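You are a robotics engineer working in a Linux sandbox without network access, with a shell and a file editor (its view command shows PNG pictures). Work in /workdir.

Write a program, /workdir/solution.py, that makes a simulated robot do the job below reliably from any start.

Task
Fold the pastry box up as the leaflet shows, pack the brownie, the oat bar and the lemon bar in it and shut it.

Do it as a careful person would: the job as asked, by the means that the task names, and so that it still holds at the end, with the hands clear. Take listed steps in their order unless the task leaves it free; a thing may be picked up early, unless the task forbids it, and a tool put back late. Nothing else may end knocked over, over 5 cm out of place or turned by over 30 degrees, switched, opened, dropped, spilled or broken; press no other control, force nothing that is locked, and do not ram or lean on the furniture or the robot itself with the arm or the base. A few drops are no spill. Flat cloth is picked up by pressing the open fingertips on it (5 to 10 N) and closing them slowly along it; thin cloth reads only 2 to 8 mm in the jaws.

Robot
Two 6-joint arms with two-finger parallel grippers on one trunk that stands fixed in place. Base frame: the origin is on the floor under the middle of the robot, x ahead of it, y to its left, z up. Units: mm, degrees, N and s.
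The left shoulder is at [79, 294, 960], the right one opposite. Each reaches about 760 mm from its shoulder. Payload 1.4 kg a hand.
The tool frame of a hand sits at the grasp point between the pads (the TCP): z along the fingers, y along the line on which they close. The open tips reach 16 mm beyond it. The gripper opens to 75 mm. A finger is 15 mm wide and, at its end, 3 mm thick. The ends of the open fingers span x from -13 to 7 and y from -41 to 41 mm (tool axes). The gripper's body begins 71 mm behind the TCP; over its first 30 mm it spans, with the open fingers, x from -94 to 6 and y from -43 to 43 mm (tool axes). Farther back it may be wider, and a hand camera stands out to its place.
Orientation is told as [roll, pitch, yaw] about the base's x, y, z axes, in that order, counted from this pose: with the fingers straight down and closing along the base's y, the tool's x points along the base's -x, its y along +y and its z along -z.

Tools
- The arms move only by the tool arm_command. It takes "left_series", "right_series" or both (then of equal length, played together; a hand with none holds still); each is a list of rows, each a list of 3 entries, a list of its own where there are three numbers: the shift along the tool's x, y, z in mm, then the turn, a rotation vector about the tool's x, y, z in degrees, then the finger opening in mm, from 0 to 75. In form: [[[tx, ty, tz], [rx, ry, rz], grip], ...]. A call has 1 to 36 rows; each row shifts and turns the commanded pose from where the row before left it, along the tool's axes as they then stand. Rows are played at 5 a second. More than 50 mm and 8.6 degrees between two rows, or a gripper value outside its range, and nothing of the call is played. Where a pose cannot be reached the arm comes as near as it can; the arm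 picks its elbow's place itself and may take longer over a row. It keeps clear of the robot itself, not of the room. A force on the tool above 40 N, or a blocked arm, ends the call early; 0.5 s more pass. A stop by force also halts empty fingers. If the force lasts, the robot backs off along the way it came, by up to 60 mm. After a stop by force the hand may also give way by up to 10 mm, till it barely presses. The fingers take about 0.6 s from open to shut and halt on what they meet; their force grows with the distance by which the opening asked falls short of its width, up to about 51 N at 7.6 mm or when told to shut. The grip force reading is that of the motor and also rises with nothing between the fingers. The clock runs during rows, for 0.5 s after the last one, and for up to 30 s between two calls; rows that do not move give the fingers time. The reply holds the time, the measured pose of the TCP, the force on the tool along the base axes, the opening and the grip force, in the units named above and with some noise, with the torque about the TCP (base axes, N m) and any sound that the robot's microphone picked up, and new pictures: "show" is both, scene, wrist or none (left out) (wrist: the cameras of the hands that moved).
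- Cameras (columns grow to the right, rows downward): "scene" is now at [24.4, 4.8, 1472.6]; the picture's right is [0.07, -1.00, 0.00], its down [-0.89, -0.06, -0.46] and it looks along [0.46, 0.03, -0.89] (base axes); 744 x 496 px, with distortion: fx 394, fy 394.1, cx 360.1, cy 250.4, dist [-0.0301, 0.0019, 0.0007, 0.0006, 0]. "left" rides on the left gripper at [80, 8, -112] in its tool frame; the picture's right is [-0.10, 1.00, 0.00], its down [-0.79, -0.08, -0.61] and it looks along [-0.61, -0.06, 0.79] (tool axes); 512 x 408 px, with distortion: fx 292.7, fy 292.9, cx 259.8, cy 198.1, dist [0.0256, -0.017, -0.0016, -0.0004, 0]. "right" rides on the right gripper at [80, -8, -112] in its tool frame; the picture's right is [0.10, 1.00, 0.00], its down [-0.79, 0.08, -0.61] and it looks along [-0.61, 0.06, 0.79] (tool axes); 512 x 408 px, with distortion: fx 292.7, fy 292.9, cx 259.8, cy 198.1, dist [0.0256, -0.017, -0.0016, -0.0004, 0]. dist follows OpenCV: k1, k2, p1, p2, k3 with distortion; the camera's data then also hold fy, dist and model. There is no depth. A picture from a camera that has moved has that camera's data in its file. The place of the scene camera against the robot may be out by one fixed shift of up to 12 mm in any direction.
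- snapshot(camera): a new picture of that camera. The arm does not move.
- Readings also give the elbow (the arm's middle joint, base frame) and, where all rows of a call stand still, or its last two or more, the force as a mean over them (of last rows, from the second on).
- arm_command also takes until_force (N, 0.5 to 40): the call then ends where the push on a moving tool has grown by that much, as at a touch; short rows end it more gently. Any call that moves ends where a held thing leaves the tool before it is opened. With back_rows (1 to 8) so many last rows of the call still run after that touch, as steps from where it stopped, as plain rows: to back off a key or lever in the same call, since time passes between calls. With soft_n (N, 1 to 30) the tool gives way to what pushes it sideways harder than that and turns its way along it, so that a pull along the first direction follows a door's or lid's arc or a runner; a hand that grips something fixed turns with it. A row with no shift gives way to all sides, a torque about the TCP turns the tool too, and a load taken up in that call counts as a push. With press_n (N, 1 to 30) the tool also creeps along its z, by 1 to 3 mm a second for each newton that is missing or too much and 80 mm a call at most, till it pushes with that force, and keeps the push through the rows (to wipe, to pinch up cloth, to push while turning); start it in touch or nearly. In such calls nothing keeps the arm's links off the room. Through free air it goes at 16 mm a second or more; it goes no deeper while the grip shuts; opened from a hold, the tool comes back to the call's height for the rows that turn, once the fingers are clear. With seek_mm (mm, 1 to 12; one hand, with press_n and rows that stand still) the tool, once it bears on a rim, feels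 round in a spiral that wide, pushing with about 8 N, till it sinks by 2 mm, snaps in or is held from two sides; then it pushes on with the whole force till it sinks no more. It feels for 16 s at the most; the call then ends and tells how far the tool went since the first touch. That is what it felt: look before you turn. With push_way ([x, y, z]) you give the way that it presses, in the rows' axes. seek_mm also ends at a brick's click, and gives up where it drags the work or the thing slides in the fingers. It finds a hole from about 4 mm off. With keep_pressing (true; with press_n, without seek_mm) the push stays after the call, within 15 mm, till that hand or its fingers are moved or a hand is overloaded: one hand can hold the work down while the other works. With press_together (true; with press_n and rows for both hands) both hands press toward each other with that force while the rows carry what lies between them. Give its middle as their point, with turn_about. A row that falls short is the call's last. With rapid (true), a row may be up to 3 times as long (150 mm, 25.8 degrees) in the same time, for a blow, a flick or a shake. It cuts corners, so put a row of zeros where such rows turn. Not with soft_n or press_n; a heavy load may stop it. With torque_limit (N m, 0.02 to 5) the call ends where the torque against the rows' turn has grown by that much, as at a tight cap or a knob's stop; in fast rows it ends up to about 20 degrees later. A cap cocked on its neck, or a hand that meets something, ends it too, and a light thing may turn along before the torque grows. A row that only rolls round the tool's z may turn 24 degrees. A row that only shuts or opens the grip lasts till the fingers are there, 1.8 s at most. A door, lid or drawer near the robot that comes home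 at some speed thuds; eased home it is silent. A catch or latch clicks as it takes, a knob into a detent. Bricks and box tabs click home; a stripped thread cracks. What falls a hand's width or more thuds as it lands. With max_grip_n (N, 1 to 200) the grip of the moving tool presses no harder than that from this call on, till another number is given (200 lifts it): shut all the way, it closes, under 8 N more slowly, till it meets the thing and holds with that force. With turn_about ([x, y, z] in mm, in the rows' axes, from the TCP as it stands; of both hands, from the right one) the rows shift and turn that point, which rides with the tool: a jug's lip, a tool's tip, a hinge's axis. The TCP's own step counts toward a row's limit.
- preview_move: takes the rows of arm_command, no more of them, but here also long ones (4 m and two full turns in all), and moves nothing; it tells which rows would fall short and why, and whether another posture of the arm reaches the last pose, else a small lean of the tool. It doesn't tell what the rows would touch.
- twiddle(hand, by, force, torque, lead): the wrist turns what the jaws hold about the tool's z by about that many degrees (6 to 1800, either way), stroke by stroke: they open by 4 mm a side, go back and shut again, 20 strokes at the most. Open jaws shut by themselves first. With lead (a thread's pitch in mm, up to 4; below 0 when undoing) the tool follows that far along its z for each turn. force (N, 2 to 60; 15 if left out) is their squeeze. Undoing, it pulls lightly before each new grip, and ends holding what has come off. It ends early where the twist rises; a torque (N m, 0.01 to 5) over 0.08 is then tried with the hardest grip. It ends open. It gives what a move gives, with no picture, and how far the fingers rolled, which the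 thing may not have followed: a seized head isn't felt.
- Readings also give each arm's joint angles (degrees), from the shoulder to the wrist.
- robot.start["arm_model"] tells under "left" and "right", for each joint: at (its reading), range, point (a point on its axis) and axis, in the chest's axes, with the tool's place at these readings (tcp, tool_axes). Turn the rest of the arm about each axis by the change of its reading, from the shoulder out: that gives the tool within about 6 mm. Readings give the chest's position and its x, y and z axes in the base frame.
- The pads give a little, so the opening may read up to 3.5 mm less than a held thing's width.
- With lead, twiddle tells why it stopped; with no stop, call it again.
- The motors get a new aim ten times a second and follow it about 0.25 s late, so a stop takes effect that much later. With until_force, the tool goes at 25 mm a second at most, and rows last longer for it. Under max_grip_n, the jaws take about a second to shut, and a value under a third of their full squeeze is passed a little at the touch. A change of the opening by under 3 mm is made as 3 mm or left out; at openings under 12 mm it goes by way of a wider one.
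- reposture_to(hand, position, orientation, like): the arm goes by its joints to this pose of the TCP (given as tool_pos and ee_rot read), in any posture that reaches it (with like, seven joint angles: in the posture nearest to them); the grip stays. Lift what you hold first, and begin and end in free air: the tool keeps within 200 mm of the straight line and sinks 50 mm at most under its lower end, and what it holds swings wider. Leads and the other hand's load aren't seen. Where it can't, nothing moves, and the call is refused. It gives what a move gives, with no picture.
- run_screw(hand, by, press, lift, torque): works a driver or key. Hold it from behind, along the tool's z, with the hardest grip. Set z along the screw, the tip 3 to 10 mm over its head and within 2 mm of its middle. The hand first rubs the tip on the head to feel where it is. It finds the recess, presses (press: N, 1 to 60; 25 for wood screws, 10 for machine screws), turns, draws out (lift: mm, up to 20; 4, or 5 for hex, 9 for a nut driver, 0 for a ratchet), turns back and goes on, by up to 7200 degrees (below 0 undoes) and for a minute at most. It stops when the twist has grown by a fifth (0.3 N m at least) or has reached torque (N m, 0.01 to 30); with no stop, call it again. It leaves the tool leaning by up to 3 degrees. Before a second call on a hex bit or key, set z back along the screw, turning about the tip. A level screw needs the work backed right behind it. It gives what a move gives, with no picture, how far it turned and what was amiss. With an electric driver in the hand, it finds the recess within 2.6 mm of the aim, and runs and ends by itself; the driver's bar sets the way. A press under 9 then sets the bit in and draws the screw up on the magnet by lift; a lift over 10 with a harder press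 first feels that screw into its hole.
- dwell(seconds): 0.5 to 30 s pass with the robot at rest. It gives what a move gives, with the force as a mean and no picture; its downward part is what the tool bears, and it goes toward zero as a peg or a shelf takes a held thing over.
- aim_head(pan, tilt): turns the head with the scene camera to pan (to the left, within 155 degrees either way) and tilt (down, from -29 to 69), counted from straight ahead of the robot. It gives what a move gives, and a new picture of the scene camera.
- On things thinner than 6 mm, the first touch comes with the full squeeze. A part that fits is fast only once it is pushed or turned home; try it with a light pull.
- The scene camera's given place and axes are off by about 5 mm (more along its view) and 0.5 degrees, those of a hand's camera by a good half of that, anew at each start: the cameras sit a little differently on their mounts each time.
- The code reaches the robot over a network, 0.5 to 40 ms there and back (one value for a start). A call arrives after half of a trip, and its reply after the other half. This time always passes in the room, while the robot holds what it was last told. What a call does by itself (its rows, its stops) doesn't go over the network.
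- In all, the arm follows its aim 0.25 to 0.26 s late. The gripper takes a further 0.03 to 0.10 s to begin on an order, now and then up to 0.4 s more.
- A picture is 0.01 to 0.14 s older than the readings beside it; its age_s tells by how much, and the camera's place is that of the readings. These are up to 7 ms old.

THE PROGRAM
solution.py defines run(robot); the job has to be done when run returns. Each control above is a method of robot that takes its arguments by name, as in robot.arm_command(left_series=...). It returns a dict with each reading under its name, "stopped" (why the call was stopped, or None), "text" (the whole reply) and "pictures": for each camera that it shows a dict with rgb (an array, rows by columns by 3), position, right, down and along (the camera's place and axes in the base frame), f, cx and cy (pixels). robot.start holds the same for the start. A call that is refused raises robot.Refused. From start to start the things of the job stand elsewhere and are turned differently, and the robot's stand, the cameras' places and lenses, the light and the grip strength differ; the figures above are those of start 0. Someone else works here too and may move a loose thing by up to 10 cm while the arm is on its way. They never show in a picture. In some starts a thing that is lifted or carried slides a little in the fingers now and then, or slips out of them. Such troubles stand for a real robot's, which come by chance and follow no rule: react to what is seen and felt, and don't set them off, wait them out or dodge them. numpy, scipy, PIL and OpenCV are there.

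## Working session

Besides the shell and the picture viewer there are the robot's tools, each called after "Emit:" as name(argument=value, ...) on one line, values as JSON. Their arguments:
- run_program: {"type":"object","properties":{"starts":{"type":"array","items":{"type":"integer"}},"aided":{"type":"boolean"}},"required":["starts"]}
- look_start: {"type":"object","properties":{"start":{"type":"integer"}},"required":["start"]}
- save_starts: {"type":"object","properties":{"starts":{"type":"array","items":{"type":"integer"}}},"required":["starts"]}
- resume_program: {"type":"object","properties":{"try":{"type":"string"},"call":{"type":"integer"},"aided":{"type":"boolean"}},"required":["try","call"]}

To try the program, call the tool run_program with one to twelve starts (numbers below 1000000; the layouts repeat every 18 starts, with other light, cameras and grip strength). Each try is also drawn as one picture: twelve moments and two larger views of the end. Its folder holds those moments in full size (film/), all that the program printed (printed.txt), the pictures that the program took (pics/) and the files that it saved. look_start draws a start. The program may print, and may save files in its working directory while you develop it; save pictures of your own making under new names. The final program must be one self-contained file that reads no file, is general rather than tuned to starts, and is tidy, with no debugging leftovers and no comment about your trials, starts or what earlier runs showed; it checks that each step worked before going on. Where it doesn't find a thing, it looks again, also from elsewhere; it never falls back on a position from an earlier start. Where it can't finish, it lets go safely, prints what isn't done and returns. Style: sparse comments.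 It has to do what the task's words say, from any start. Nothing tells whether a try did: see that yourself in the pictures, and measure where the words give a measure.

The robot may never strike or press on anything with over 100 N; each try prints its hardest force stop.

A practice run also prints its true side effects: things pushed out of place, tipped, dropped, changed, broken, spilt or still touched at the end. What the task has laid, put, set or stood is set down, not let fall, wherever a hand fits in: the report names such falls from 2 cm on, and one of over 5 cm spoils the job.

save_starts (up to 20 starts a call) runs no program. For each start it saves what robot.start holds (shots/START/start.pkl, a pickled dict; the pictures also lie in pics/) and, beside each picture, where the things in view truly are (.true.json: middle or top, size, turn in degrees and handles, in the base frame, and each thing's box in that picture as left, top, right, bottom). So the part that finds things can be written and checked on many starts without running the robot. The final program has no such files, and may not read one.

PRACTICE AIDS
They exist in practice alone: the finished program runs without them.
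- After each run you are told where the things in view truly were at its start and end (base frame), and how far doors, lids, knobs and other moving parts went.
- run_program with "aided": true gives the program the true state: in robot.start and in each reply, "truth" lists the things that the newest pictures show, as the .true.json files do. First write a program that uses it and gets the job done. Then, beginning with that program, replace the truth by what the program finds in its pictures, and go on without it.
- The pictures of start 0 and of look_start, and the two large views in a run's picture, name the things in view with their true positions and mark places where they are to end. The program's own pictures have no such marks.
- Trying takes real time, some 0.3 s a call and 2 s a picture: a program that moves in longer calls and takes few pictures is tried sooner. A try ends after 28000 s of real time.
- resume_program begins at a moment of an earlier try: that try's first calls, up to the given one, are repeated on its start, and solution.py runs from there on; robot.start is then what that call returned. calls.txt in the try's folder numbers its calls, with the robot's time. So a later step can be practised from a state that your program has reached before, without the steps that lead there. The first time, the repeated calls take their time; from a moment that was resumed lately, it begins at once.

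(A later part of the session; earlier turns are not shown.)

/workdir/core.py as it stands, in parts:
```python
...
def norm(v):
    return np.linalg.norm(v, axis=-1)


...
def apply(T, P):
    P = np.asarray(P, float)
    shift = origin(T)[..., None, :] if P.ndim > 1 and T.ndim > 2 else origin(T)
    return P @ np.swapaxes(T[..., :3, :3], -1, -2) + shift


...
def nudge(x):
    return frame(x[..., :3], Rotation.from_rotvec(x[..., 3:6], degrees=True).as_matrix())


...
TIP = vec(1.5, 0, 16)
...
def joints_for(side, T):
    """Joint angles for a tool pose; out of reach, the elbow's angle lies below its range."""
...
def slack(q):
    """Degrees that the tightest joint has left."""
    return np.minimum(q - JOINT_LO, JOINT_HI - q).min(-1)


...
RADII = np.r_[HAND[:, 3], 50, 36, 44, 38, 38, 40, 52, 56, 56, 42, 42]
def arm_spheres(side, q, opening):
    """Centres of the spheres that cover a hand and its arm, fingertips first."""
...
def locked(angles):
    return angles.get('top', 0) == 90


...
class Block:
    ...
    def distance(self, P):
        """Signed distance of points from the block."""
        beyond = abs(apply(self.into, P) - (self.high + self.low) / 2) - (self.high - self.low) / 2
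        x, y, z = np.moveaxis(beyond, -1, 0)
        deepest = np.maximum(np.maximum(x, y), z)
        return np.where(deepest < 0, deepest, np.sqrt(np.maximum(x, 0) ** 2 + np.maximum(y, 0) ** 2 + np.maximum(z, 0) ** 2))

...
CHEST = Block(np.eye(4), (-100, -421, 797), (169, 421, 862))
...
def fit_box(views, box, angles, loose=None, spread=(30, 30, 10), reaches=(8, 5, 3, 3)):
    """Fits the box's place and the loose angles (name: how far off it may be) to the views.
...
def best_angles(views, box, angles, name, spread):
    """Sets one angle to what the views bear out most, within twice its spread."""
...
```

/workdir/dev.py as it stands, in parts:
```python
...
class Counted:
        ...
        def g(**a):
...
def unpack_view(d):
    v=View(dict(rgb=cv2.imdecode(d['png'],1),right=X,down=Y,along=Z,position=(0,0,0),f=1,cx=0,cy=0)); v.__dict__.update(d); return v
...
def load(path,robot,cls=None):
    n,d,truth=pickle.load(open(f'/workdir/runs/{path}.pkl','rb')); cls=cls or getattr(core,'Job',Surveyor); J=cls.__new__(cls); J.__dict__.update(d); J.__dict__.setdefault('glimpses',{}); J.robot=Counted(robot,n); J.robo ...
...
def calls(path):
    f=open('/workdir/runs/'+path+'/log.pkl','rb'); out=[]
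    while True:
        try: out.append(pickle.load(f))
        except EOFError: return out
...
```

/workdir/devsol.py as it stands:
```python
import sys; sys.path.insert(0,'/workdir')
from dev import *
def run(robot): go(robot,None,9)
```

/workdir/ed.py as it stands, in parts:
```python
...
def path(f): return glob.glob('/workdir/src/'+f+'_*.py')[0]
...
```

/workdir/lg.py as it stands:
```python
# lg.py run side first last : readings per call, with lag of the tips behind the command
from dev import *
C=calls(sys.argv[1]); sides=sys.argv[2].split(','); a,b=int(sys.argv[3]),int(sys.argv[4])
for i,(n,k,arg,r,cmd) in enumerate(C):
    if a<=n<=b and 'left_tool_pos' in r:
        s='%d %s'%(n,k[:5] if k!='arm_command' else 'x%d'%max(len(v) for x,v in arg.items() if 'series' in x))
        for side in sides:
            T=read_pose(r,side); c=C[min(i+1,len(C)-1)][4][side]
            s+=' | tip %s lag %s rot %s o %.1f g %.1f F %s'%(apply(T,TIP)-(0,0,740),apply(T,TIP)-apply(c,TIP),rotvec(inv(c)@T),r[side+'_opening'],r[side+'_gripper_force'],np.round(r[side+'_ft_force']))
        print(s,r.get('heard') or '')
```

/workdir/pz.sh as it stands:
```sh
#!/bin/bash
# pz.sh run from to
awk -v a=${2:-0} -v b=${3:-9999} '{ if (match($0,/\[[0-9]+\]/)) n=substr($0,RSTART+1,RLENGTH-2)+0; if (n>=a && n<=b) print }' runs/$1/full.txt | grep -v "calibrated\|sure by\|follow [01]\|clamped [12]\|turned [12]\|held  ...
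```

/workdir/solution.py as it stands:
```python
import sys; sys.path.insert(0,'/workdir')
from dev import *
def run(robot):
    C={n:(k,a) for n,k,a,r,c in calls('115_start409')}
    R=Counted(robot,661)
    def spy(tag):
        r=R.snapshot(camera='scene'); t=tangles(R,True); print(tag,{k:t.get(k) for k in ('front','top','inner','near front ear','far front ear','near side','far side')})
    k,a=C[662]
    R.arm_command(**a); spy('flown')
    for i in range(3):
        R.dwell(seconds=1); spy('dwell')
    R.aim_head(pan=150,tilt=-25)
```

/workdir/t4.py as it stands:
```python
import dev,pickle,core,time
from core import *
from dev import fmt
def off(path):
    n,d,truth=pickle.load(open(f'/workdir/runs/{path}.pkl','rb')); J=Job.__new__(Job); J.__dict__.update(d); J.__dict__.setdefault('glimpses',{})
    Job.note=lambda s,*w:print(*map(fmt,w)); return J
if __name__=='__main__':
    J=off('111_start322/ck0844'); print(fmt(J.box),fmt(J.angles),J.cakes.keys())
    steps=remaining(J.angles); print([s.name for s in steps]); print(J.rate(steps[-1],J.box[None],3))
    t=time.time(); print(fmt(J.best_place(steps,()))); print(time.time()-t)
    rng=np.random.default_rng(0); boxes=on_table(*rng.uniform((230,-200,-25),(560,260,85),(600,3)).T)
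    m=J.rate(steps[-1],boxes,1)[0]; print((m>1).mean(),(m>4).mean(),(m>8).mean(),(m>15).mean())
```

Emit:
resume_program(try="115_start409", call=661, aided=true)

```text
start 409: the program ran to its end; ended at 1587 s after 9 calls; force stops 0; side effects: none; picture: runs/118_start409/film.png
truly, at the start (base frame, mm): pastry box middle [329.0, 127.0, 741.0], turned 69.0 degrees; brownie middle [712.0, -9.0, 752.0], turned -95.0 degrees; pastry box inside top [328.0, 128.0, 743.0], turned 69.0 degrees; oat bar middle [534.0, -65.0, 751.0], turned 26.0 degrees; lemon bar middle [611.0, -128.0, 750.0], turned 114.0 degrees; pastry box right side middle [372.0, 238.0, 741.0], turned to 0.0 degrees (shut 90.0, open 0.0); pastry box front wall middle [445.0, 82.0, 741.0], turned to -0.0 degrees (shut 90.0, open 0.0); pastry box right front ear middle [487.0, 194.0, 741.0], turned to -0.0 degrees (shut 90.0, open 0.0); pastry box left front ear middle [401.0, -28.0, 741.0], turned to -0.0 degrees (shut 90.0, open 0.0); pastry box wall top middle [474.0, 71.0, 741.0], turned to -0.0 degrees (shut 90.0, open 0.0); pastry box back wall middle [213.0, 172.0, 741.0], turned to -0.0 degrees (shut 90.0, open 0.0); pastry box left side middle [286.0, 16.0, 741.0], turned to 0.0 degrees (shut 90.0, open 0.0); pastry box right back ear middle [258.0, 282.0, 741.0], turned to 0.0 degrees (shut 90.0, open 0.0); pastry box inner wall middle [502.0, 60.0, 741.0], turned to -0.0 degrees (shut 90.0, open 0.0); pastry box left back ear middle [172.0, 60.0, 741.0], turned to 0.0 degrees (shut 90.0, open 0.0); pastry box lid middle [103.0, 215.0, 741.0], turned to -0.0 degrees (shut 90.0, open 0.0)
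truly, at the end (base frame, mm): pastry box middle [444.0, 12.0, 741.0], turned 27.0 degrees; pastry box inside top [443.0, 13.0, 743.0], turned 27.0 degrees; oat bar middle [587.0, -228.0, 751.0], turned -45.0 degrees; lemon bar middle [627.0, -141.0, 750.0], turned -165.0 degrees; pastry box wall top middle [486.0, -72.0, 797.0], turned to 85.0 degrees (shut 90.0, open 0.0); pastry box inner wall middle [484.0, -68.0, 770.0], turned to 94.2 degrees (shut 90.0, open 0.0); pastry box front wall middle [487.0, -75.0, 769.0], turned to 89.5 degrees (shut 90.0, open 0.0); pastry box lid flap middle [318.0, 264.0, 924.0], turned to 0.4 degrees (shut 90.0, open 0.0); pastry box left side middle [362.0, -29.0, 769.0], turned to 89.3 degrees (shut 90.0, open 0.0); pastry box right side middle [526.0, 53.0, 769.0], turned to 89.3 degrees (shut 90.0, open 0.0); pastry box lid middle [353.0, 194.0, 841.0], turned to 8.7 degrees (shut 90.0, open 0.0); pastry box right lid wing middle [449.0, 245.0, 844.0], turned to 0.1 degrees (shut 90.0, open 0.0); pastry box left back ear middle [346.0, 67.0, 769.0], turned to 90.0 degrees (shut 90.0, open 0.0); pastry box right back ear middle [458.0, 123.0, 769.0], turned to 89.9 degrees (shut 90.0, open 0.0); pastry box back wall middle [391.0, 118.0, 758.0], turned to 37.7 degrees (shut 90.0, open 0.0); box leaflet middle [584.0, 437.0, 873.0], turned -49.0 degrees
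truly, parts that move: pastry box right side turns from 90 (shut) to 0 (open) degrees: 0 at the start, 0 to 89.3 on the way, 89.3 at the end; pastry box front wall turns from 90 (shut) to 0 (open) degrees: -0 at the start, -0 to 89.5 on the way, 89.5 at the end; pastry box right front ear turns from 90 (shut) to 0 (open) degrees: -0 at the start, -0 to -0 on the way, -0 at the end; pastry box left front ear turns from 90 (shut) to 0 (open) degrees: -0 at the start, -0 to 89.6 on the way, 89.6 at the end; pastry box wall top turns from 90 (shut) to 0 (open) degrees: -0 at the start, -0 to 85 on the way, 85 at the end; pastry box back wall turns from 90 (shut) to 0 (open) degrees: -0 at the start, -0 to 37.7 on the way, 37.7 at the end; pastry box left side turns from 90 (shut) to 0 (open) degrees: 0 at the start, 0 to 89.3 on the way, 89.3 at the end; pastry box right back ear turns from 90 (shut) to 0 (open) degrees: 0 at the start, 0 to 89.9 on the way, 89.9 at the end
flown {'front': 89.5, 'top': 85.0, 'inner': 94.2, 'near front ear': 89.6, 'far front ear': None, 'near side': 89.3, 'far side': 89.3}
dwell {'front': 89.5, 'top': 85.0, 'inner': 94.2, 'near front ear': 89.6, 'far front ear': None, 'near side': 89.3, 'far side': 89.3}
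dwell {'front': 89.5, 'top': 85.0, 'inner': 94.2, 'near front ear': 89.6, 'far front ear': None, 'near side': 89.3, 'far side': 89.3}
dwell {'front': 89.5, 'top': 85.0, 'inner': 94.2, 'near front ear': 89.6, 'far front ear': None, 'near side': 89.3, 'far side': 89.3}
```

```bash
cd /workdir && cp devsol.py solution.py; grep -n "def locked" -A14 src/c_box.py; grep -n "^WALLS\|^FRONT_PANELS\|^LID_PANELS\|^EARS\|^SIDES\|^WINGS" src/*.py; grep -n "def fit_box" -A50 src/e_find.py | sed -n '1,62p'; grep -n "def best_angles" -A16 src/e_find.py; cat ed.py
```

```text
73:def locked(angles):
74-    return angles.get('top', 0) == 90
75-
76-
77-def shut(angles):
78-    return angles.get('back', 0) > 80 and angles.get('lid', 0) > 84
79-
80-
81-def hinge(angles, name):
82-    return unfold({**angles, name: 0})[name]
83-
84-
85-def with_children(names):
86-    family = set(names)
87-    for name, panel in PANELS.items():
src/c_box.py:65:SIDES = ('far side', 'near side')
src/c_box.py:66:EARS = ('far front ear', 'near front ear', 'far back ear', 'near back ear')
src/c_box.py:67:FRONT_PANELS = ('front', 'top', 'inner', *EARS[:2])
src/c_box.py:68:WALLS = FRONT_PANELS + SIDES + EARS[2:]
src/c_box.py:69:WINGS = ('near wing', 'far wing')
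src/c_box.py:70:LID_PANELS = ('back', 'lid', 'flap', *WINGS)
108:def fit_box(views, box, angles, loose=None, spread=(30, 30, 10), reaches=(8, 5, 3, 3)):
109-    """Fits the box's place and the loose angles (name: how far off it may be) to the views.
110-
111-    Gives the pose, the angles, and how many of the outline's points agree and were to be seen.
112-    """
113-    loose = loose or {}
114-
115-    def state(x):
116-        changed = {name: angles.get(name, 0) + d for name, d in zip(loose, x[3:])}
117-        return move(x[0], x[1], 0) @ box @ turn(Z, x[2]), {**angles, **changed}
118-
119-    def errors(x):
120-        pose, folds = state(x)
121-        return np.concatenate([m.errors(inv(pose) @ m.view.T, folds) / m.view.slop for m in matches])
122-
123-    x = np.zeros(3 + len(loose))
124-    for reach in reaches:
125-        pose, folds = state(x)
126-        matches = [Match(v, inv(pose) @ v.T, folds, reach * v.slop) for v in views]
127-        x = solve(errors, np.r_[spread, list(loose.values())], reach / 4, x)
128-    return *state(x), int((abs(errors(x)) < 1.3).sum()), sum(m.expected for m in matches)
129-
130-
131-def best_angles(views, box, angles, name, spread):
132-    """Sets one angle to what the views bear out most, within twice its spread."""
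133-    def support(change):
134-        folds = {**angles, name: angles.get(name, 0) + change}
135-        matches = [Match(v, inv(box) @ v.T, folds, 4 * v.slop, names=with_children([name])) for v in views]
136-        errors = np.concatenate([m.errors(inv(box) @ m.view.T, folds) / m.view.slop for m in matches])
137-        return np.exp(-(errors / 2.5) ** 2).sum() - 0.3 * sum(m.expected for m in matches) - 3 * (change / spread) ** 2
138-
139-    return {**angles, name: angles.get(name, 0) + max(np.arange(-2 * spread, 2 * spread + 1, 4), key=support)}
140-
141-
142-def firm(angles):
143-    return lying(angles).union(WALLS if locked(angles) else ())
144-
145-
146-def fit_shift(view, T, angles, tip, start):
147-    """How far a hand's tip lies from where it is thought to be, if its camera is thought to be at T; all in the box frame.
148-
149-    Also gives how many points agree with that.
150-    """
151-    def camera(x):
152-        return frame(tip) @ nudge(x) @ frame(-tip) @ T
153-
154-    x = np.r_[start, np.zeros(4)]
155-    for reach in (9, 5, 3):
156-        match = Match(view, camera(x), angles, reach, True, firm(angles))
157-        x = solve(lambda y: match.errors(camera(y), angles), (6, 6, 2, 0.6, 0.6, 0.6), reach / 4, x)
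158-    return x[:3], (abs(match.errors(camera(x), angles)) < 0.9).sum()
131:def best_angles(views, box, angles, name, spread):
132-    """Sets one angle to what the views bear out most, within twice its spread."""
133-    def support(change):
134-        folds = {**angles, name: angles.get(name, 0) + change}
135-        matches = [Match(v, inv(box) @ v.T, folds, 4 * v.slop, names=with_children([name])) for v in views]
136-        errors = np.concatenate([m.errors(inv(box) @ m.view.T, folds) / m.view.slop for m in matches])
137-        return np.exp(-(errors / 2.5) ** 2).sum() - 0.3 * sum(m.expected for m in matches) - 3 * (change / spread) ** 2
138-
139-    return {**angles, name: angles.get(name, 0) + max(np.arange(-2 * spread, 2 * spread + 1, 4), key=support)}
140-
141-
142-def firm(angles):
143-    return lying(angles).union(WALLS if locked(angles) else ())
144-
145-
146-def fit_shift(view, T, angles, tip, start):
147-    """How far a hand's tip lies from where it is thought to be, if its camera is thought to be at T; all in the box frame.
import glob
def path(f): return glob.glob('/workdir/src/'+f+'_*.py')[0]
def sub(f,a,b,n=1):
    f=path(f); s=open(f).read(); assert a in s,(f,a[:70]); open(f,'w').write(s.replace(a,b,n))
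def between(f,a,b,new):
    f=path(f); s=open(f).read(); i=s.index(a); j=s.index(b,i) if b else len(s); open(f,'w').write(s[:i]+new+s[j:])
```

```bash
cd /workdir && cat > t5.py <<'E'
from dev import *
import glob
def test(f):
    o=pickle.load(open(f,'rb')); views=[unpack_view(o['views'][0])]; A=o['found']
    if not locked(A): return
    def fit(guess):
        angles={**A,**guess}; loose=dict.fromkeys(guess,8)
        for name in loose: angles=best_angles(views,o['box'],angles,name,8)
        return fit_box(views,o['box'],angles,loose,reaches=(12,8,5,3,3))
    out=[fit(g) for g in ({},{'front':51,'top':38,'inner':70},{'front':20,'top':38,'inner':66})]
    print(f[9:],'true %.0f'%o['tangles']['front'],*['| %d/%d %.0f: %.0f %.0f %.0f'%(a,e,a-e/2,g['front'],g['top'],g['inner']) for b,g,a,e in out],flush=True)
for f in sorted(glob.glob('runs/115_start409/obs_06[6-9]*.pkl'))+sorted(glob.glob('runs/115_start409/obs_070*.pkl'))+sorted(glob.glob('runs/115_start40[17]/obs_0[7-9]*.pkl'))[::2]: test(f)
E
python3 t5.py
```

```text
(no output)
```

```bash
cd /workdir && ./pz.sh 115_start407 640 720 170; python3 lg.py 115_start407 left 686 696 | cut -c1-150
```

```text
[643] obs (385 108 y73) 317/337 fside 92>92 (88) nside 82>85 (88)
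[643] slide 7 (375 115 y79) 2.6
[656] rubbed {left=11 right=7.9} {left=1.8 right=-3.7}
[662] obs (385 109 y73) 311/339 fside 92>91 (88) nside 85>84 (88)
[662] TROUBLE could not move the box into reach
[663] obs (385 109 y73) 309/339
[663] place 4 10 8.1 1 (335 31 y28)
[663] slide 28 (352 58 y43) 10
[676] rubbed {left=0.5 right=10} {left=-5.4 right=0.0}
[682] obs (363 65 y52) 333/353 fside 91>88 (88) nside 84>77 (86)
[682] slide 23 (335 31 y28) 12
 [692] stopped row 6 (left hand): the force on the tool passed its limit at 77 N 
[694] TROUBLE stopped in row 6 (left hand): the force on the tool passed its limit at 77 N 
[703] obs (337 18 y31) 215/366
 off: {'nside': '77/86'}
[703] place 5 10 8.1 1 (392 36 y17)
[703] slide 18 (392 36 y17) 22
[714] rubbed {left=8.2 right=6.8} {left=-5.9 right=1.8}
[719] obs (377 28 y22) 309/395 fside 88>89 (88) nside 77>77 (86)
 off: {'nside': '77/86'}
[719] Ear nback ear left [ -1. 0. 152. 0.] 6.7
686 x16 | tip [265.5 130.3   2.9] lag [ 2.2 -1.2  5.1] rot [-0.4  0.6 -0. ] o 0.0 g 39.8 F [-0.  1.  8.] 
687 x6 | tip [265.5 130.3   2.9] lag [ 2.2 -1.2  5.1] rot [-0.4  0.6 -0. ] o 0.0 g 40.0 F [-1. -0.  9.] 
688 x6 | tip [265.6 130.3   2.8] lag [ 2.3 -1.2  5. ] rot [-0.5  0.6 -0. ] o 0.0 g 40.4 F [-0.  1.  9.] 
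690 x6 | tip [267.7 131.9   2.8] lag [-12.3  -5.    3.4] rot [ 3.2 -0.6 -0.8] o 0.0 g 40.0 F [-5. -2. 11.] 
691 x6 | tip [277.1 130.    3.2] lag [-13.4   4.    3.9] rot [ 2.7  1.5 -0.7] o 0.0 g 40.7 F [-3. -2.  7.] 
692 x6 | tip [278.5 123.6   3.6] lag [0. 0. 0.] rot [0. 0. 0.] o 0.0 g 0.1 F [-1.  0.  2.] 
693 repos | tip [278.4 123.1   3.8] lag [-0.1 -0.4  0.2] rot [ 0.1 -0.1  0.1] o 0.0 g 0.1 F [ 0.  0. -2.] 
694 repos | tip [278.4 123.3   3.7] lag [-0.1 -0.3  0.1] rot [0.1 0.  0.1] o 0.0 g 0.1 F [ 0. -0.  1.] 
695 x1 | tip [278.4 123.3   3.7] lag [-0.1 -0.3  0.1] rot [0.1 0.  0.1] o 0.0 g 0.1 F [ 0. -1.  0.] 
696 x4 | tip [278.4 123.3   3.7] lag [-0.1 -0.3  0.1] rot [0.1 0.  0.1] o 0.0 g 0.1 F [-0.  0. -0.] 
```

```bash
cd /workdir && sed -i "s/A=o\['found'\]/A={**o['angles'],**o['found']}/" t5.py && python3 t5.py; cat > t6.py <<'E'
from dev import *
from t4 import off
run,ck,side,a,b=sys.argv[1],sys.argv[2],sys.argv[3],int(sys.argv[4]),int(sys.argv[5])
J=off(run+'/ck'+ck); C=calls(run); h=J.hands[side]
for i,(n,k,arg,r,cmd) in enumerate(C):
    if a<=n<=b and side+'_series' in arg:
        T=cmd[side]
        for t,rr,g in arg[side+'_series']:
            T=T@nudge(np.r_[t,rr]); q=joints_for(side,T); S=arm_spheres(side,q,0); gp=CHEST.distance(S[:-3])-RADII[:-3]
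            print(n,apply(T,TIP)-(0,0,740),'q',q,'slack %.0f'%slack(q),'chest',gp.argmin(),gp.min().round(),'step %.1f %.1f'%(norm(np.array(t)),norm(np.array(rr))))
        print('   read',np.delete(r[side+'_joint angles'],2),r[side+'_joint angles'][2],np.round(r[side+'_ft_force']))
E
ls runs/115_start407 | grep ck06; python3 t6.py 115_start407 0663 left 690 692
```

```text
start409/obs_0661.pkl true 90 | 452/458 223: 90 90 90 | 354/516 96: 51 42 70 | 343/418 134: 8 30 62
start409/obs_0675.pkl true 52 | 275/457 46: 90 90 90 | 431/515 174: 54 40 75 | 279/472 43: 24 43 71
start409/obs_0687.pkl true 13 | 242/444 20: 90 90 90 | 154/452 -72: 47 38 70 | 152/463 -80: 4 38 70
start409/obs_0688.pkl true 13 | 319/440 99: 90 90 90 | 397/465 164: 30 29 70 | 424/463 192: 13 39 66
start409/obs_0700.pkl true 13 | 319/441 98: 90 90 90 | 330/387 136: 31 37 70 | 355/389 160: 13 41 65
start401/obs_0709.pkl true 90 | 288/354 111: 90 90 90 | 206/291 60: 47 39 71 | 207/280 67: 20 38 66
start401/obs_0732.pkl true 90 | 380/425 168: 90 90 90 | 275/434 58: 47 43 75 | 277/373 90: 8 30 62
start401/obs_0777.pkl true 90 | 455/500 205: 90 90 90 | 346/508 92: 47 38 70 | 353/448 129: 8 30 62
start401/obs_0808.pkl true 90 | 411/499 162: 90 90 90 | 312/551 36: 51 42 74 | 314/444 92: 8 30 66
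start401/obs_0852.pkl true 90 | 461/534 194: 90 90 90 | 353/583 62: 51 42 70 | 352/474 115: 8 34 66
start401/obs_0874.pkl true 90 | 381/517 122: 90 90 90 | 319/501 68: 43 42 70 | 317/485 74: 20 38 66
start401/obs_0895.pkl true 90 | 380/509 126: 90 90 90 | 310/566 27: 40 43 70 | 306/537 38: 20 38 66
start401/obs_0921.pkl true 90 | 374/511 118: 90 90 90 | 297/523 36: 40 38 70 | 302/539 32: 16 38 66
start401/obs_0973.pkl true 90 | 282/423 70: 90 90 90 | 211/472 -25: 51 39 71 | 207/427 -6: 20 38 66
start407/obs_0800.pkl true 90 | 340/429 126: 90 90 90 | 252/456 24: 43 43 71 | 255/378 66: 4 38 66
start407/obs_0844.pkl true 90 | 426/522 165: 90 90 90 | 339/551 64: 43 43 71 | 343/472 107: 12 30 66
start407/obs_0865.pkl true 90 | 479/496 231: 90 90 90 | 352/521 92: 47 43 71 | 354/440 134: 8 38 66
start407/obs_0910.pkl true 90 | 499/522 238: 90 90 90 | 370/547 96: 47 43 71 | 374/465 142: 8 38 66
start407/obs_0940.pkl true 90 | 537/554 260: 90 90 90 | 409/567 126: 47 42 74 | 412/498 163: 8 38 66
start407/obs_0964.pkl true 90 | 523/558 244: 90 90 90 | 387/517 128: 43 43 71 | 390/487 146: 16 38 66
start407/obs_0987.pkl true 90 | 535/551 260: 90 90 90 | 399/556 121: 43 43 71 | 403/533 136: 4 38 70
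ck0663.pkl
690 [268.2 145.8  -0.4] q [ 44.7  27.8 128.3  25.5  91.9 -42.2] slack 47 chest 22 55.0 step 14.2 3.8
690 [269.7 145.1  -0.5] q [ 44.6  27.8 128.3  25.2  92.  -42.2] slack 47 chest 22 56.0 step 1.6 0.3
690 [272.5 143.2  -0.5] q [ 44.5  27.8 128.2  24.6  92.  -42.3] slack 47 chest 22 58.0 step 3.2 0.7
690 [275.2 141.2  -0.6] q [ 44.4  27.8 128.1  24.1  92.  -42.4] slack 47 chest 22 59.0 step 3.2 0.7
690 [277.7 139.   -0.6] q [ 44.3  27.8 128.   23.5  92.  -42.5] slack 47 chest 22 61.0 step 3.1 0.7
690 [280.  136.9  -0.6] q [ 44.3  27.7 127.9  23.   91.9 -42.6] slack 47 chest 22 63.0 step 3.0 0.6
   read [ 44.8  27.4 127.   26.   89.2 -41.3] 0.0 [-5. -2. 11.]
691 [283.3 135.   -0.5] q [ 44.2  27.8 127.7  22.4  92.  -42.7] slack 47 chest 22 65.0 step 3.6 0.7
691 [285.1 132.8  -0.6] q [ 44.1  27.8 127.6  22.   91.9 -42.8] slack 47 chest 22 66.0 step 2.7 0.6
691 [286.8 130.9  -0.6] q [ 44.1  27.8 127.5  21.6  91.7 -42.8] slack 48 chest 22 68.0 step 2.4 0.5
691 [288.2 129.1  -0.7] q [ 44.   27.8 127.3  21.3  91.5 -42.8] slack 48 chest 22 69.0 step 2.2 0.4
691 [289.4 127.4  -0.7] q [ 44.   27.9 127.2  21.1  91.3 -42.8] slack 48 chest 22 70.0 step 1.9 0.4
691 [290.5 126.   -0.7] q [ 43.9  27.9 127.1  20.9  91.1 -42.8] slack 48 chest 22 71.0 step 1.8 0.3
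   read [ 44.4  27.5 126.6  24.7  90.1 -41.6] 0.0 [-3. -2.  7.]
692 [285.6 126.7  -2. ] q [ 43.9  28.1 127.1  21.6  90.3 -42.5] slack 48 chest 22 68.0 step 4.8 1.2
692 [286.5 125.8  -2. ] q [ 43.9  28.2 126.9  21.5  90.2 -42.5] slack 48 chest 22 69.0 step 1.2 0.2
692 [287.2 124.9  -2.1] q [ 43.8  28.3 126.8  21.4  90.1 -42.5] slack 48 chest 22 70.0 step 1.1 0.2
692 [288.  124.1  -2.1] q [ 43.7  28.3 126.6  21.4  89.9 -42.5] slack 48 chest 22 70.0 step 1.1 0.2
692 [288.7 123.3  -2.2] q [ 43.7  28.4 126.4  21.4  89.8 -42.5] slack 49 chest 22 71.0 step 1.1 0.2
692 [289.4 122.5  -2.2] q [ 43.6  28.5 126.2  21.4  89.7 -42.5] slack 49 chest 22 72.0 step 1.0 0.1
   read [ 44.2  28.  125.3  25.3  88.7 -41.3] 0.0 [-1.  0.  2.]
```

```bash
cd /workdir && grep -H "passed its limit" runs/1{09,10,11,15}_*/full.txt | grep -v TROUBLE | sed -E 's/\(the readings.*//; s/the force on the tool passed its limit//'; ./pz.sh 115_start401 655 700 150;  python3 lg.py 115_start401 left,right 668 677 | cut -c1-230; sed -n '/^class Rig/,/^class Mover/p' src/f_rig.py
```

```text
runs/110_start209/full.txt:  [455] stopped row 3 (right hand):  at 45 N 
runs/111_start307/full.txt:  [331] stopped row 4 (left hand):  at 40 N 
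runs/111_start315/full.txt:  [484] stopped row 5 (right hand):  at 40 N 
runs/111_start321/full.txt:  [487] stopped row 1 (right hand):  at 52 N 
runs/111_start321/full.txt:  [501] stopped row 1 (right hand):  at 57 N 
runs/111_start321/full.txt:  [515] stopped row 2 (right hand):  at 50 N 
runs/115_start401/full.txt:  [676] stopped row 1 (left hand):  at 40 N 
runs/115_start407/full.txt:  [692] stopped row 6 (left hand):  at 77 N 
[659] obs (333 16 y26) 388/477 nback ear 89>89 (88) nside 88>88 (89)
[659] Lift front wall right [-20. 1. 0.] 20
[666] squeezed 4.6
 [676] stopped row 1 (left hand): the force on the tool passed its limit at 40 N 
[677] TROUBLE stopped in row 1 (left hand): the force on the tool passed its limit at 40 N 
[685] obs (336 11 y26) 227/322 front 41>48 (49) inner 32>30 (26)
[685] Lock inner wall right [45. 1. 22.] 15
[696] pressed (12, 26) 25 
[699] pressed (20, 6) 9.5 
[700] pressed (28, 19) 18 
668 x6 | tip [356.9  66.7  -4.1] lag [-0.7  2.4  2.4] rot [-0.1  0.1  0.1] o 0.0 g 39.9 F [-1.  2.  2.] | tip [ 412.4 -113.     3. ] lag [-0.3  0.6  8.2] rot [-0.9  0.1  0.2] o 4.6 g 8.3 F [ 2. -0. 11.] 
669 x6 | tip [354.9  70.9  -7.6] lag [ 32.  -21.2  23.3] rot [-0.5 -8.9  0.1] o 0.0 g 40.2 F [-5.  4. 22.] | tip [ 412.7 -113.     2.9] lag [-0.1  0.5  8.1] rot [-0.8  0.1  0.2] o 4.6 g 7.8 F [ 2.  0. 12.] 
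671 x6 | tip [354.8  70.9  -7.6] lag [ 31.9 -21.2  23.3] rot [-0.5 -8.9  0.1] o 0.0 g 40.3 F [-5.  4. 23.] | tip [ 413.8 -114.4   38.7] lag [ 1.7 -1.6 -1.5] rot [-0.  -0.3 -0.2] o 5.3 g 0.6 F [ 1. -1. -2.] 
672 x4 | tip [355.1  70.4  -7.6] lag [ 32.2 -21.7  23.3] rot [-0.4 -9.   0.1] o 0.0 g 40.1 F [-4.  4. 20.] | tip [ 413.5 -113.3   38.9] lag [ 1.4 -0.6 -1.3] rot [-0.  -0.4 -0.3] o 2.2 g 52.2 F [2. 0. 0.] 
673 x21 | tip [356.4  69.   -5.9] lag [ 33.5 -23.2  25. ] rot [-0.4 -9.6  0.1] o 0.0 g 40.0 F [-5.  4. 25.] | tip [389.6 -61.5  95.6] lag [ 6.5 -8.6 -2.8] rot [ 2.1 -0.3 -1. ] o 2.2 g 52.2 F [-2. -5. -9.] 
674 dwell | tip [356.8  68.6  -5.7] lag [ 34.  -23.5  25.2] rot [-0.4 -9.7  0.1] o 0.0 g 40.4 F [-5.  4. 23.] | tip [389.7 -61.2  95.7] lag [ 6.6 -8.2 -2.7] rot [ 2.2 -0.4 -1. ] o 2.2 g 51.8 F [ 0. -3. -8.] 
675 x9 | tip [357.3  67.9  -6.9] lag [ 34.4 -24.2  24. ] rot [-0.2 -9.7  0.1] o 0.0 g 40.2 F [ 2. -1. 12.] | tip [404.8 -92.2  80.4] lag [ 0.3  4.5 -0.6] rot [-1.3 -0.6 -0.3] o 2.2 g 51.8 F [ 1.  3. -3.] 
676 x3 | tip [360.9  64.7  -3.2] lag [0. 0. 0.] rot [0. 0. 0.] o 0.0 g 0.0 F [-1. -0.  1.] | tip [404.9 -92.2  80.5] lag [0. 0. 0.] rot [0. 0. 0.] o 40.0 g 0.1 F [0. 0. 0.] 
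677 repos | tip [359.7  64.6  -4.5] lag [-1.2 -0.1 -1.3] rot [0.1 0.7 0.1] o 0.0 g 0.1 F [-2.  2.  3.] | tip [404.9 -92.2  80.7] lag [-0.   0.1  0.2] rot [0.  0.1 0. ] o 40.0 g 0.3 F [-2. -1.  1.] 
class Rig:
    def __init__(self, robot):
        self.robot, self.reading = robot, robot.start
        self.hands = {side: Hand(side, robot.start) for side in SIDE}
        self.head_shift, self.head_error = np.eye(4), np.eye(4)
        self.heard = ''

    def pose(self, side):
        return self.hands[side].true(read_pose(self.reading, side))

    def opening(self, side):
        return self.reading[side + '_opening']

    def squeeze(self, side):
        return self.reading[side + '_gripper_force']

    def spheres(self, side):
        return self.hands[side].spheres(self.pose(side), self.opening(side))

    def play(self, paths, grips=None, carrying=False, **options):
        """Plays true poses, one a row; a grip is one number or one a row. Short lists stay at their last entry."""
        paths = {side: join(path) for side, path in paths.items()}
        grips = {side: np.atleast_1d((grips or {}).get(side, hand.grip)).clip(0, 75) for side, hand in self.hands.items()}
        count = max(len(a) for a in (*paths.values(), *grips.values()))

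        def filled(a):
            return a[np.arange(count).clip(0, len(a) - 1)]

        aims = {side: filled(paths.get(side, join(hand.aim))) for side, hand in self.hands.items()}
        grips = {side: filled(grips[side]) for side in SIDE}
        if arm_gap(*(self.hands[side].spheres(aims[side], grips[side]) for side in SIDE)).min() < -3:
            raise Failed('the arms would meet')
        commands = {side: self.hands[side].as_read(aims[side]) for side in SIDE}
        sides, done = list(paths), 0
        for _ in range(count + 3):
            done = self.play_some(sides, commands, grips, done, options)
            why = self.reading['stopped']
            if why:
                self.forget_aims(paths)
                if 'left the tool' not in why:
                    raise Stopped(why)
                if carrying:
                    raise Slipped(why)
                sides, done = list(SIDE), min(done, count - 1)
            if done >= count:
                return

    def play_some(self, sides, commands, grips, first, options):
        """Sends one call's worth of rows from first on, and tells with which row to go on."""
        series, source = {side: [] for side in sides}, []
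        last = {side: self.hands[side].command for side in sides}
        for i in range(first, len(commands[sides[0]])):
            parts = max(steps_between(last[side], commands[side][i], 49, 8.5) for side in sides)
            if source and len(source) + parts > 36:
                break
            for side in sides:
                way = blend(last[side], commands[side][i], np.arange(parts + 1) / parts)
                series[side] += [[list(d[:3]), list(d[3:]), float(grips[side][i])] for d in twist(inv(way[:-1]) @ way[1:])]
                last[side] = commands[side][i]
            source += [i] * parts
        self.reading = self.robot.arm_command(**{side + '_series': series[side] for side in sides}, **options)
        self.heard += self.reading.get('heard') or ''
        row = re.search(r'row (\d+)', self.reading['stopped'] or '')
        i = source[min(int(row[1]), len(source)) - 1] if row else source[-1]
        for side in sides:
            self.hands[side].command, self.hands[side].grip = commands[side][i], float(grips[side][i])
        return i + 1

    def forget_aims(self, moved):
        """A stop sets both aims to where the hands are; those that were moving get theirs anew."""
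        for side, hand in self.hands.items():
            hand.command = read_pose(self.reading, side)
        for side in moved:
            with contextlib.suppress(Failed):
                self.reposture(side)

    def reposture(self, side):
        command = self.hands[side].command
        orientation = Rotation.from_matrix((command @ DOWN)[:3, :3]).as_euler('xyz', degrees=True)
        try:
            self.reading = self.robot.reposture_to(hand=side, position=list(origin(command)), orientation=list(orientation),
                                                   like=self.reading[side + '_joint angles'])
            why = self.reading['stopped']
        except self.robot.Refused as refusal:
            why = refusal
        if why:
            self.forget_aims(())
            raise Failed(f'the {side} hand is held back: {why}')

    def go(self, side, path, grip=None, force=None, point=TIP, **options):
        """Moves one hand; force is what its point is to press with."""
        path = path if force is None else self.hands[side].leaning(path, force, point)
        self.play({side: path}, None if grip is None else {side: grip}, **options)

    def set_grip(self, side, opening, rows=3, **options):
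        self.go(side, self.hands[side].aim, [opening] * rows, **options)

    def wait(self, seconds):
        self.reading = self.robot.dwell(seconds=seconds)
        self.heard += self.reading.get('heard') or ''

    def settle(self, side):
        """In free air: brings a hand that was held back onto its aim."""
        distance, angle = apart(self.hands[side].command, read_pose(self.reading, side))
        if distance > 6 or angle > 2:
            self.reposture(side)

    def view(self, camera):
        view = View(self.reading['pictures'][camera])
        view.arms = [self.spheres(side) for side in SIDE]
        if camera == 'scene':
            view.T = self.head_shift @ view.told @ self.head_error
        else:
            view.read, view.slop = read_pose(self.reading, camera), 2.5
            view.T = self.pose(camera) @ self.hands[camera].mount
        return view

    def look(self, camera):
        self.reading = {**self.reading, 'pictures': self.robot.snapshot(camera=camera)['pictures']}
        return self.view(camera)

    def turn_head(self, pan, tilt):
        self.reading = self.robot.aim_head(pan=pan, tilt=tilt)
        return self.view('scene')


# ---------------------------------------------------------------- keeping clear
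# A margin is zero where something gets too tight; it counts about one for each millimetre to spare.

ROOMY = 25
ARMS_APART = 35


class Mover(Rig):
```

```bash
cd /workdir && ./pz.sh 115_start399 180 305 150 | head -48; sed -n '/def trace/,/def seek_cakes/p' src/g_survey.py; sed -n '/def seek_cakes/,/def peer/p' src/g_survey.py
```

```text
[180] gripped 48 4.2
[187] carry oat bar left (642 105 y-64) (559 -212 y-45) [-28 0. 5. ] 50
[191] close oat bar (639 97 y-68) [-2.8 -8.1 0. ] 0.8 1.0 true [650. 108.] 114
[193] gripped 45 3.6
[197] gone brownie (653 -131 y15) 0.3 0.8
[197] TROUBLE the brownie has been moved
[203] obs (381 131 y21) 227/255
[203] cake brownie (641 -130 y9.5) 0.9 1.0 true [ 652. -126.] 15
[203] place 5 15 10 4 (365 197 y75)
[203] carry oat bar left (639 97 y-68) (593 -212 y-45) [-31 0. 9. ] 55
[205] close oat bar (639 98 y-68) [-0.6 0.5 0. ] 0.8 1.0 true [647. 106.] 112
[207] gripped 45 5.4
[211] gone brownie (651 -135 y7.6) 0.3 0.9
[211] TROUBLE the brownie has been moved
[219] obs (382 131 y21) 298/326
[219] cake brownie (640 -130 y11) 0.9 1.0 true [ 652. -126.] 15
[219] place 5 15 10 1 (356 222 y69)
[219] carry oat bar left (639 98 y-68) (559 -212 y-45) [-28 0. 5. ] 50
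[221] close oat bar (639 97 y-67) [ 0.3 -1. 0. ] 0.8 1.0 true [647. 108.] 113
[223] gripped 44 7.1
[227] gone brownie (649 -130 y14) 0.2 0.8
[227] TROUBLE the brownie has been moved
[233] obs (381 131 y21) 228/256
[233] cake brownie (641 -130 y12) 0.9 1.0 true [ 652. -126.] 15
[233] place 5 15 10 2 (341 204 y83)
[233] carry oat bar left (639 97 y-67) (559 -212 y-45) [-28 0. 5. ] 50
[235] close oat bar (636 98 y-68) [-2.8 1.1 0. ] 0.8 1.0 true [646. 109.] 114
[237] gripped 45 4.5
[241] gone brownie (650 -130 y11) 0.2 0.8
[241] TROUBLE the brownie has been moved
[247] obs (381 131 y21) 226/257
[247] cake brownie (641 -129 y11) 0.9 1.0 true [ 652. -126.] 15
[247] place 5 15 10 2 (363 211 y76)
[247] carry oat bar left (636 98 y-68) (559 -212 y-45) [-28 0. 5. ] 50
[249] close oat bar (636 100 y-69) [-0.2 2.6 0. ] 0.8 1.0 true [645. 110.] 112
[251] gripped 45 7.0
[255] gone brownie (650 -131 y11) 0.3 0.8
[255] TROUBLE the brownie has been moved
[261] obs (381 131 y21) 227/256
[261] cake brownie (641 -129 y12) 0.9 1.0 true [ 652. -126.] 15
[261] place 5 15 10 4 (350 195 y75)
[261] carry oat bar left (636 100 y-69) (559 -212 y-45) [-28 0. 5. ] 50
[263] close oat bar (636 103 y-66) [0.1 2.7 0. ] 0.8 1.0 true [644. 112.] 112
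[265] gripped 45 5.5
[269] gone brownie (652 -130 y16) 0.3 0.8
[269] TROUBLE the brownie has been moved
[275] obs (381 131 y21) 232/257
[275] cake brownie (641 -130 y11) 0.9 1.0 true [ 652. -126.] 15
    def trace(self, view, name, grey, guess, spread):
        def hidden(P):
            behind = self.card_on_ray(view, P) < 0
            if self.load:
                side, held, grip = self.load
                behind |= cake_block(held, self.pose(side) @ inv(grip)).hides(origin(view.T), P, 8)
            return behind

        return fit_cake(view, name, grey, guess, spread, hidden)

    def gone(self, view, name, grey, T):
        now, shown, seen = self.trace(view, name, grey, T, (5, 5, 10))
        if seen > 0.6 and (shown < 0.4 * seen or apart(now, T)[0] > 14): self.note('gone', name, now, shown, seen)
        return seen > 0.6 and (shown < 0.4 * seen or apart(now, T)[0] > 14 + 8 * (view.read is not None))

    def lose(self, name):
        self.lost_at = origin(self.cakes.pop(name))
        self.glimpses.pop(name, None)

    def seek_cakes(self):
    def seek_cakes(self):
        """Looks round for cakes that are missing, first where one was lost, then where the arms have hidden the table."""
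        points = self.workspace()
        points = points[~CHEST.hides(origin(self.eye), points, 10)]
        unseen = np.ones(len(points), bool)
        for attempt, pan in enumerate((0, 0, 35, -35, 0)):
            if self.missing():
                near = unseen & (norm(points - self.lost_at) < 160)
                wanted = near if attempt < 2 and near.any() else unseen
                self.clear_view(points[wanted] if wanted.any() else points)
                view = self.turn_head(pan, 58)
                self.see_cakes([view])
                unseen &= ~view.sees(points)
        self.turn_head(0, 58)
        for attempt in range(5):
            if self.missing():
                around = self.lost_at + 80 * (attempt > 1) * vec(cosd(120 * attempt), sind(120 * attempt), 0)
                self.peer(self.glimpses.pop(self.missing()[0], around), attempt)
        if self.missing():
            raise Failed(f'cannot find the {self.missing()[0]}')

    def peer(self, point, attempt):
```

```bash
cd /workdir && cat > pic2.py <<'E'
from dev import *
import glob
def pics(run):
    C=calls(run); F=sorted(glob.glob('runs/%s/pics/*.png'%run)); F=[f for f in F if not os.path.basename(f).startswith('000')]
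    N=[n for n,k,a,r,c in C if k in ('snapshot','aim_head')]
    return dict(zip(N,F)),len(N),len(F)
if __name__=='__main__':
    P,a,b=pics(sys.argv[1]); print(a,b); ims=[cv2.imread(P[int(n)]) for n in sys.argv[2:]]; print([P[int(n)] for n in sys.argv[2:]])
    h=max(i.shape[0] for i in ims); cv2.imwrite('v/a.png',np.hstack([np.pad(i,((0,h-i.shape[0]),(0,0),(0,0))) for i in ims]))
E
python3 pic2.py 115_start399 196 197; grep -n "def fit_cake" -A48 src/e_find.py; grep -n "def table_shade" -A12 src/*.py
```

```text
224 224
['runs/115_start399/pics/153_scene.png', 'runs/115_start399/pics/154_left.png']
279:def fit_cake(view, name, grey, guess, spread, behind):
280-    """Lays a cake's silhouette over its colour near the guess; behind tells which points the card hides.
281-
282-    Gives the pose of its foot, how well the silhouette stands out, and the share of it that is in view.
283-    """
284-    half, eye = (CAKES[name] - (1, 1, 2)) / 2, origin(view.T)
285-    centre = apply(guess, Z * half[2])
286-    across = attitude(atand(*(centre - eye)[1::-1]), np.degrees(np.arccos(unit(eye - centre)[2])))
287-    P = apply(frame(centre) @ across, lattice(np.arange(-70, 71, 2), np.arange(-70, 71, 2)))
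288-    P = P[norm(P - centre) < 71]
289-    ahead = P + (P - eye) * np.minimum((centre[2] - P[:, 2:]) / np.minimum(P[:, 2:] - eye[2], -1), 0)
290-    seen = view.sees(ahead) & ~behind(ahead)
291-    like = likeness(shade_at(view, P) - grey, CAKE_TONES[name], *FLANK_TONES[name])
292-
293-    def pose(x):
294-        return guess @ move(x[..., 0], x[..., 1], 0) @ turn(Z, x[..., 2])
295-
296-    def inside(x, half=half, middle=half[2]):
297-        block = inv(pose(x) @ up(middle + x[:, 3]))
298-        start = apply(block, eye)[:, None]
299-        way = apply(block, P) - start + 1e-9
300-        a, b = (-half - start) / way, (half - start) / way
301-        return np.clip((np.maximum(a, b).min(-1) - np.minimum(a, b).max(-1)) * norm(way) / 4 + 0.5, 0, 1)
302-
303-    def score(x):
304-        top = inside(x, half * (1, 1, 0) + 0.5 * Z, 2 * half[2] - 0.5)
305-        return inside(x) @ worth - gloss * top @ np.minimum(worth, 0) - ((x / spread) ** 2) @ (1, 1, 1, 4)
306-
307-    # Seen from low down, the top mirrors the room and need not show its colour.
308-    gloss = np.interp(unit(eye - centre)[2], (0.35, 0.55), (0.9, 0))
309-    worth, spread = (like - 0.35) * seen, vec(*spread, 2.5)
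310-    x, _ = search(score, np.zeros(4), spread, 60, 20)
311-    (fitted, guessed), wider = inside(np.array([x, 0 * x])), inside(x[None], half + (12, 12, 3))[0]
312-    fitted, guessed, ring = (area / (area.sum() + 1e-9) for area in (fitted, guessed, wider - fitted))
313-    return pose(x), (fitted - ring) @ (like * seen), max(fitted @ seen, guessed @ seen)
src/e_find.py:262:def table_shade(view, centre):
src/e_find.py-263-    ring = centre + lattice(range(-120, 121, 8), range(-120, 121, 8))
src/e_find.py-264-    shades = shade_at(view, ring[view.sees(ring)])
src/e_find.py-265-    shades = shades[shades[:, 0] > np.median(shades[:, 0]) - 0.7]
src/e_find.py-266-    return np.median(shades[shades[:, 1] <= np.percentile(shades[:, 1], 35)], 0)
src/e_find.py-267-
src/e_find.py-268-
src/e_find.py-269-def spot_cake(views, name, grey, allowed):
src/e_find.py-270-    """The place that is most like a cake among the allowed ones, and the view that shows it best."""
src/e_find.py-271-    plan = Plan(views, 0.7 * CAKES[name][2])
src/e_find.py-272-    like = likeness(plan.shade - grey, CAKE_TONES[name]) * plan.seen * allowed(plan.points)
src/e_find.py-273-    blob = cv2.blur(like, (9, 9)) - 0.7 * cv2.blur(like, (31, 31))
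src/e_find.py-274-    centre = plan.points[np.unravel_index(blob.argmax(), blob.shape)]
```

View /workdir/v/a.png

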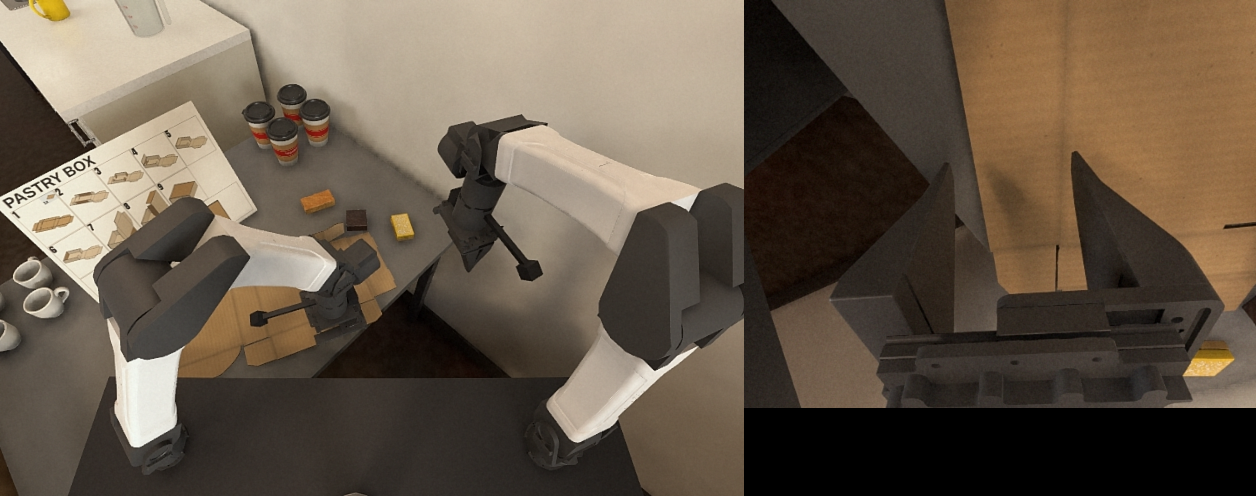

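```bash
cd /workdir && sed -i "s|F=sorted(glob.glob('runs/%s/pics/\*.png'%run))|F=sorted(glob.glob('runs/%s/pics/*.png'%run),key=lambda f:int(os.path.basename(f).split('_')[0]))|" pic2.py && python3 pic2.py 115_start399 196 197
```

```text
224 224
['runs/115_start399/pics/227_scene.png', 'runs/115_start399/pics/228_left.png']
```

View /workdir/v/a.png

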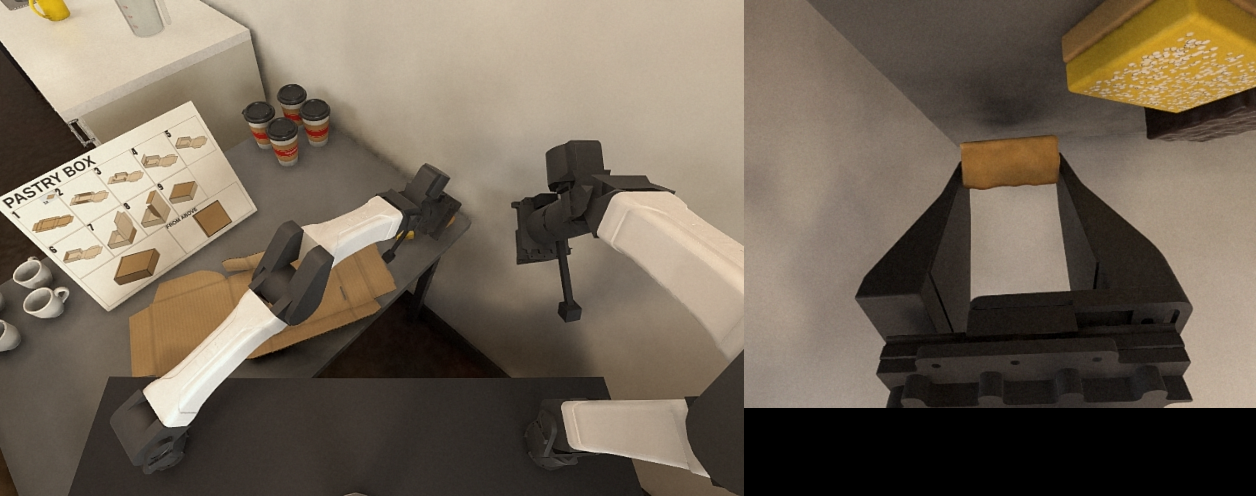

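```bash
cd /workdir && ./pz.sh 115_start412 296 330 130; echo; ./pz.sh 115_start412 540 556 130; echo; ./pz.sh 115_start410 284 302 130; echo; ./pz.sh 115_start398 930 990 130; sed -n '/^def bend/,/^class /p' src/j_tray.py
```

```text
[300] obs (367 198 y67) 392/440 nside 85>85 (88)
[300] place 4 14 16 9 (340 120 y20)
[300] carry brownie left (385 450 y-44) (100 608 y-45) [-0. -2.6 4.5] 24
[302] close brownie (387 453 y-44) [2.6 2.4 0. ] 0.7 1.0 true [388. 446.] 134
[304] gripped 49 2.5
[313] obs (366 198 y67) 300/305
[313] cake brownie (838 198 y12) 0.2 1.0 true [157. 593.] 141
[314] cake brownie (841 200 y-75) 0.2 1.0 true [157. 593.] 141
[315] cake brownie (922 108 y4.7) 0.1 1.0 true [157. 593.] 141
[316] cake brownie (831 204 y-80) 0.1 1.0 true [157. 593.] 141
[317] cake brownie (836 196 y17) 0.1 1.0 true [157. 593.] 141
[318] cake brownie (931 103 y-81) 0.1 1.0 true [157. 593.] 141
[321] cake brownie (148 598 y53) 0.5 1.0 true [157. 593.] 141
[321] place 4 14 12 11 (362 152 y10)
[321] slide 45 (374 150 y18) 11

[545] sure 0.5 0.2 0 64
[545] TROUBLE the box has been moved
[552] obs (363 2.3 y7.6) 14/420 nback ear -14>-10 (-15) nside 87>91 (88)
[553] obs (319 -6.8 y20) 210/337 nback ear -14>-14 (-15) nside 87>91 (88)
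[553] place 6 10 10 1 (395 57 y23)
[553] slide 22 (395 57 y23) 7.1

[291] sure 3.3 0.1 124 103
[291] TROUBLE the box has been moved
[300] obs (355 160 y78) 258/292
[300] place 8 14 10 3 (373 -46 y30)
[300] carry oat bar right (670 -106 y-7.3) (321 369 y75) [-28 0. 5. ] 50

[931] gripped 50 2.6
[940] obs (423 105 y10) 434/521 back 35>34 (37) lid 11>12 (9)
[940] Close lid left [ 40. -1. -48.] 22
[943] aim [ 1.8 -2.4] 107 [ 1.8 -2.4] 107
[949] hold on 0.8 0.4 {lid=53 flap=76} 324 324
[954] closing 81 12
[960] obs (423 105 y10) 482/572 back 34>50 (83) lid 12>45 (46) flap 77>77 (78)
[960] TROUBLE the lid did not stay
[961] obs (422 106 y10) 478/490 back 50>53 (83) lid 45>42 (46)
 off: {'back': '53/83'}
[961] Close lid left [ 0. -1. 0.] 24
[970] hold on 1.0 0.0 {lid=55 flap=76} 241 393
[975] closing 81 5.8
[976] closing 85 5.3
[977] closing 90 5.1
[985] obs (423 104 y10) 483/542 back 90>87 (88) lid 90>92 (94)
ALL DONE
final {'front': 90, 'top': 90, 'inner': 89, 'back': 88, 'lid': 94, 'flap': 86, 'nside': 91, 'nfront ear': 90, 'nback ear': 90, 'nw
def bend(job, side, path, name, force=None):
    """Clamps a panel, takes it along the path and holds it there: a crease needs some seconds to take its set."""
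    job.go(side, path[0], [0] * 4, max_grip_n=200)
    job.note('clamped', job.opening(side))
    if not 0.8 < job.opening(side) < 7:
        raise Failed(f'missed the {name}')
    job.busy[side] = path
    job.go(side, path, force=force)
    job.wait(8)
    job.note('turned', job.opening(side))
    if job.opening(side) < 0.8:
        raise Failed(f'the {name} slipped out')


class Fold(Step):
```

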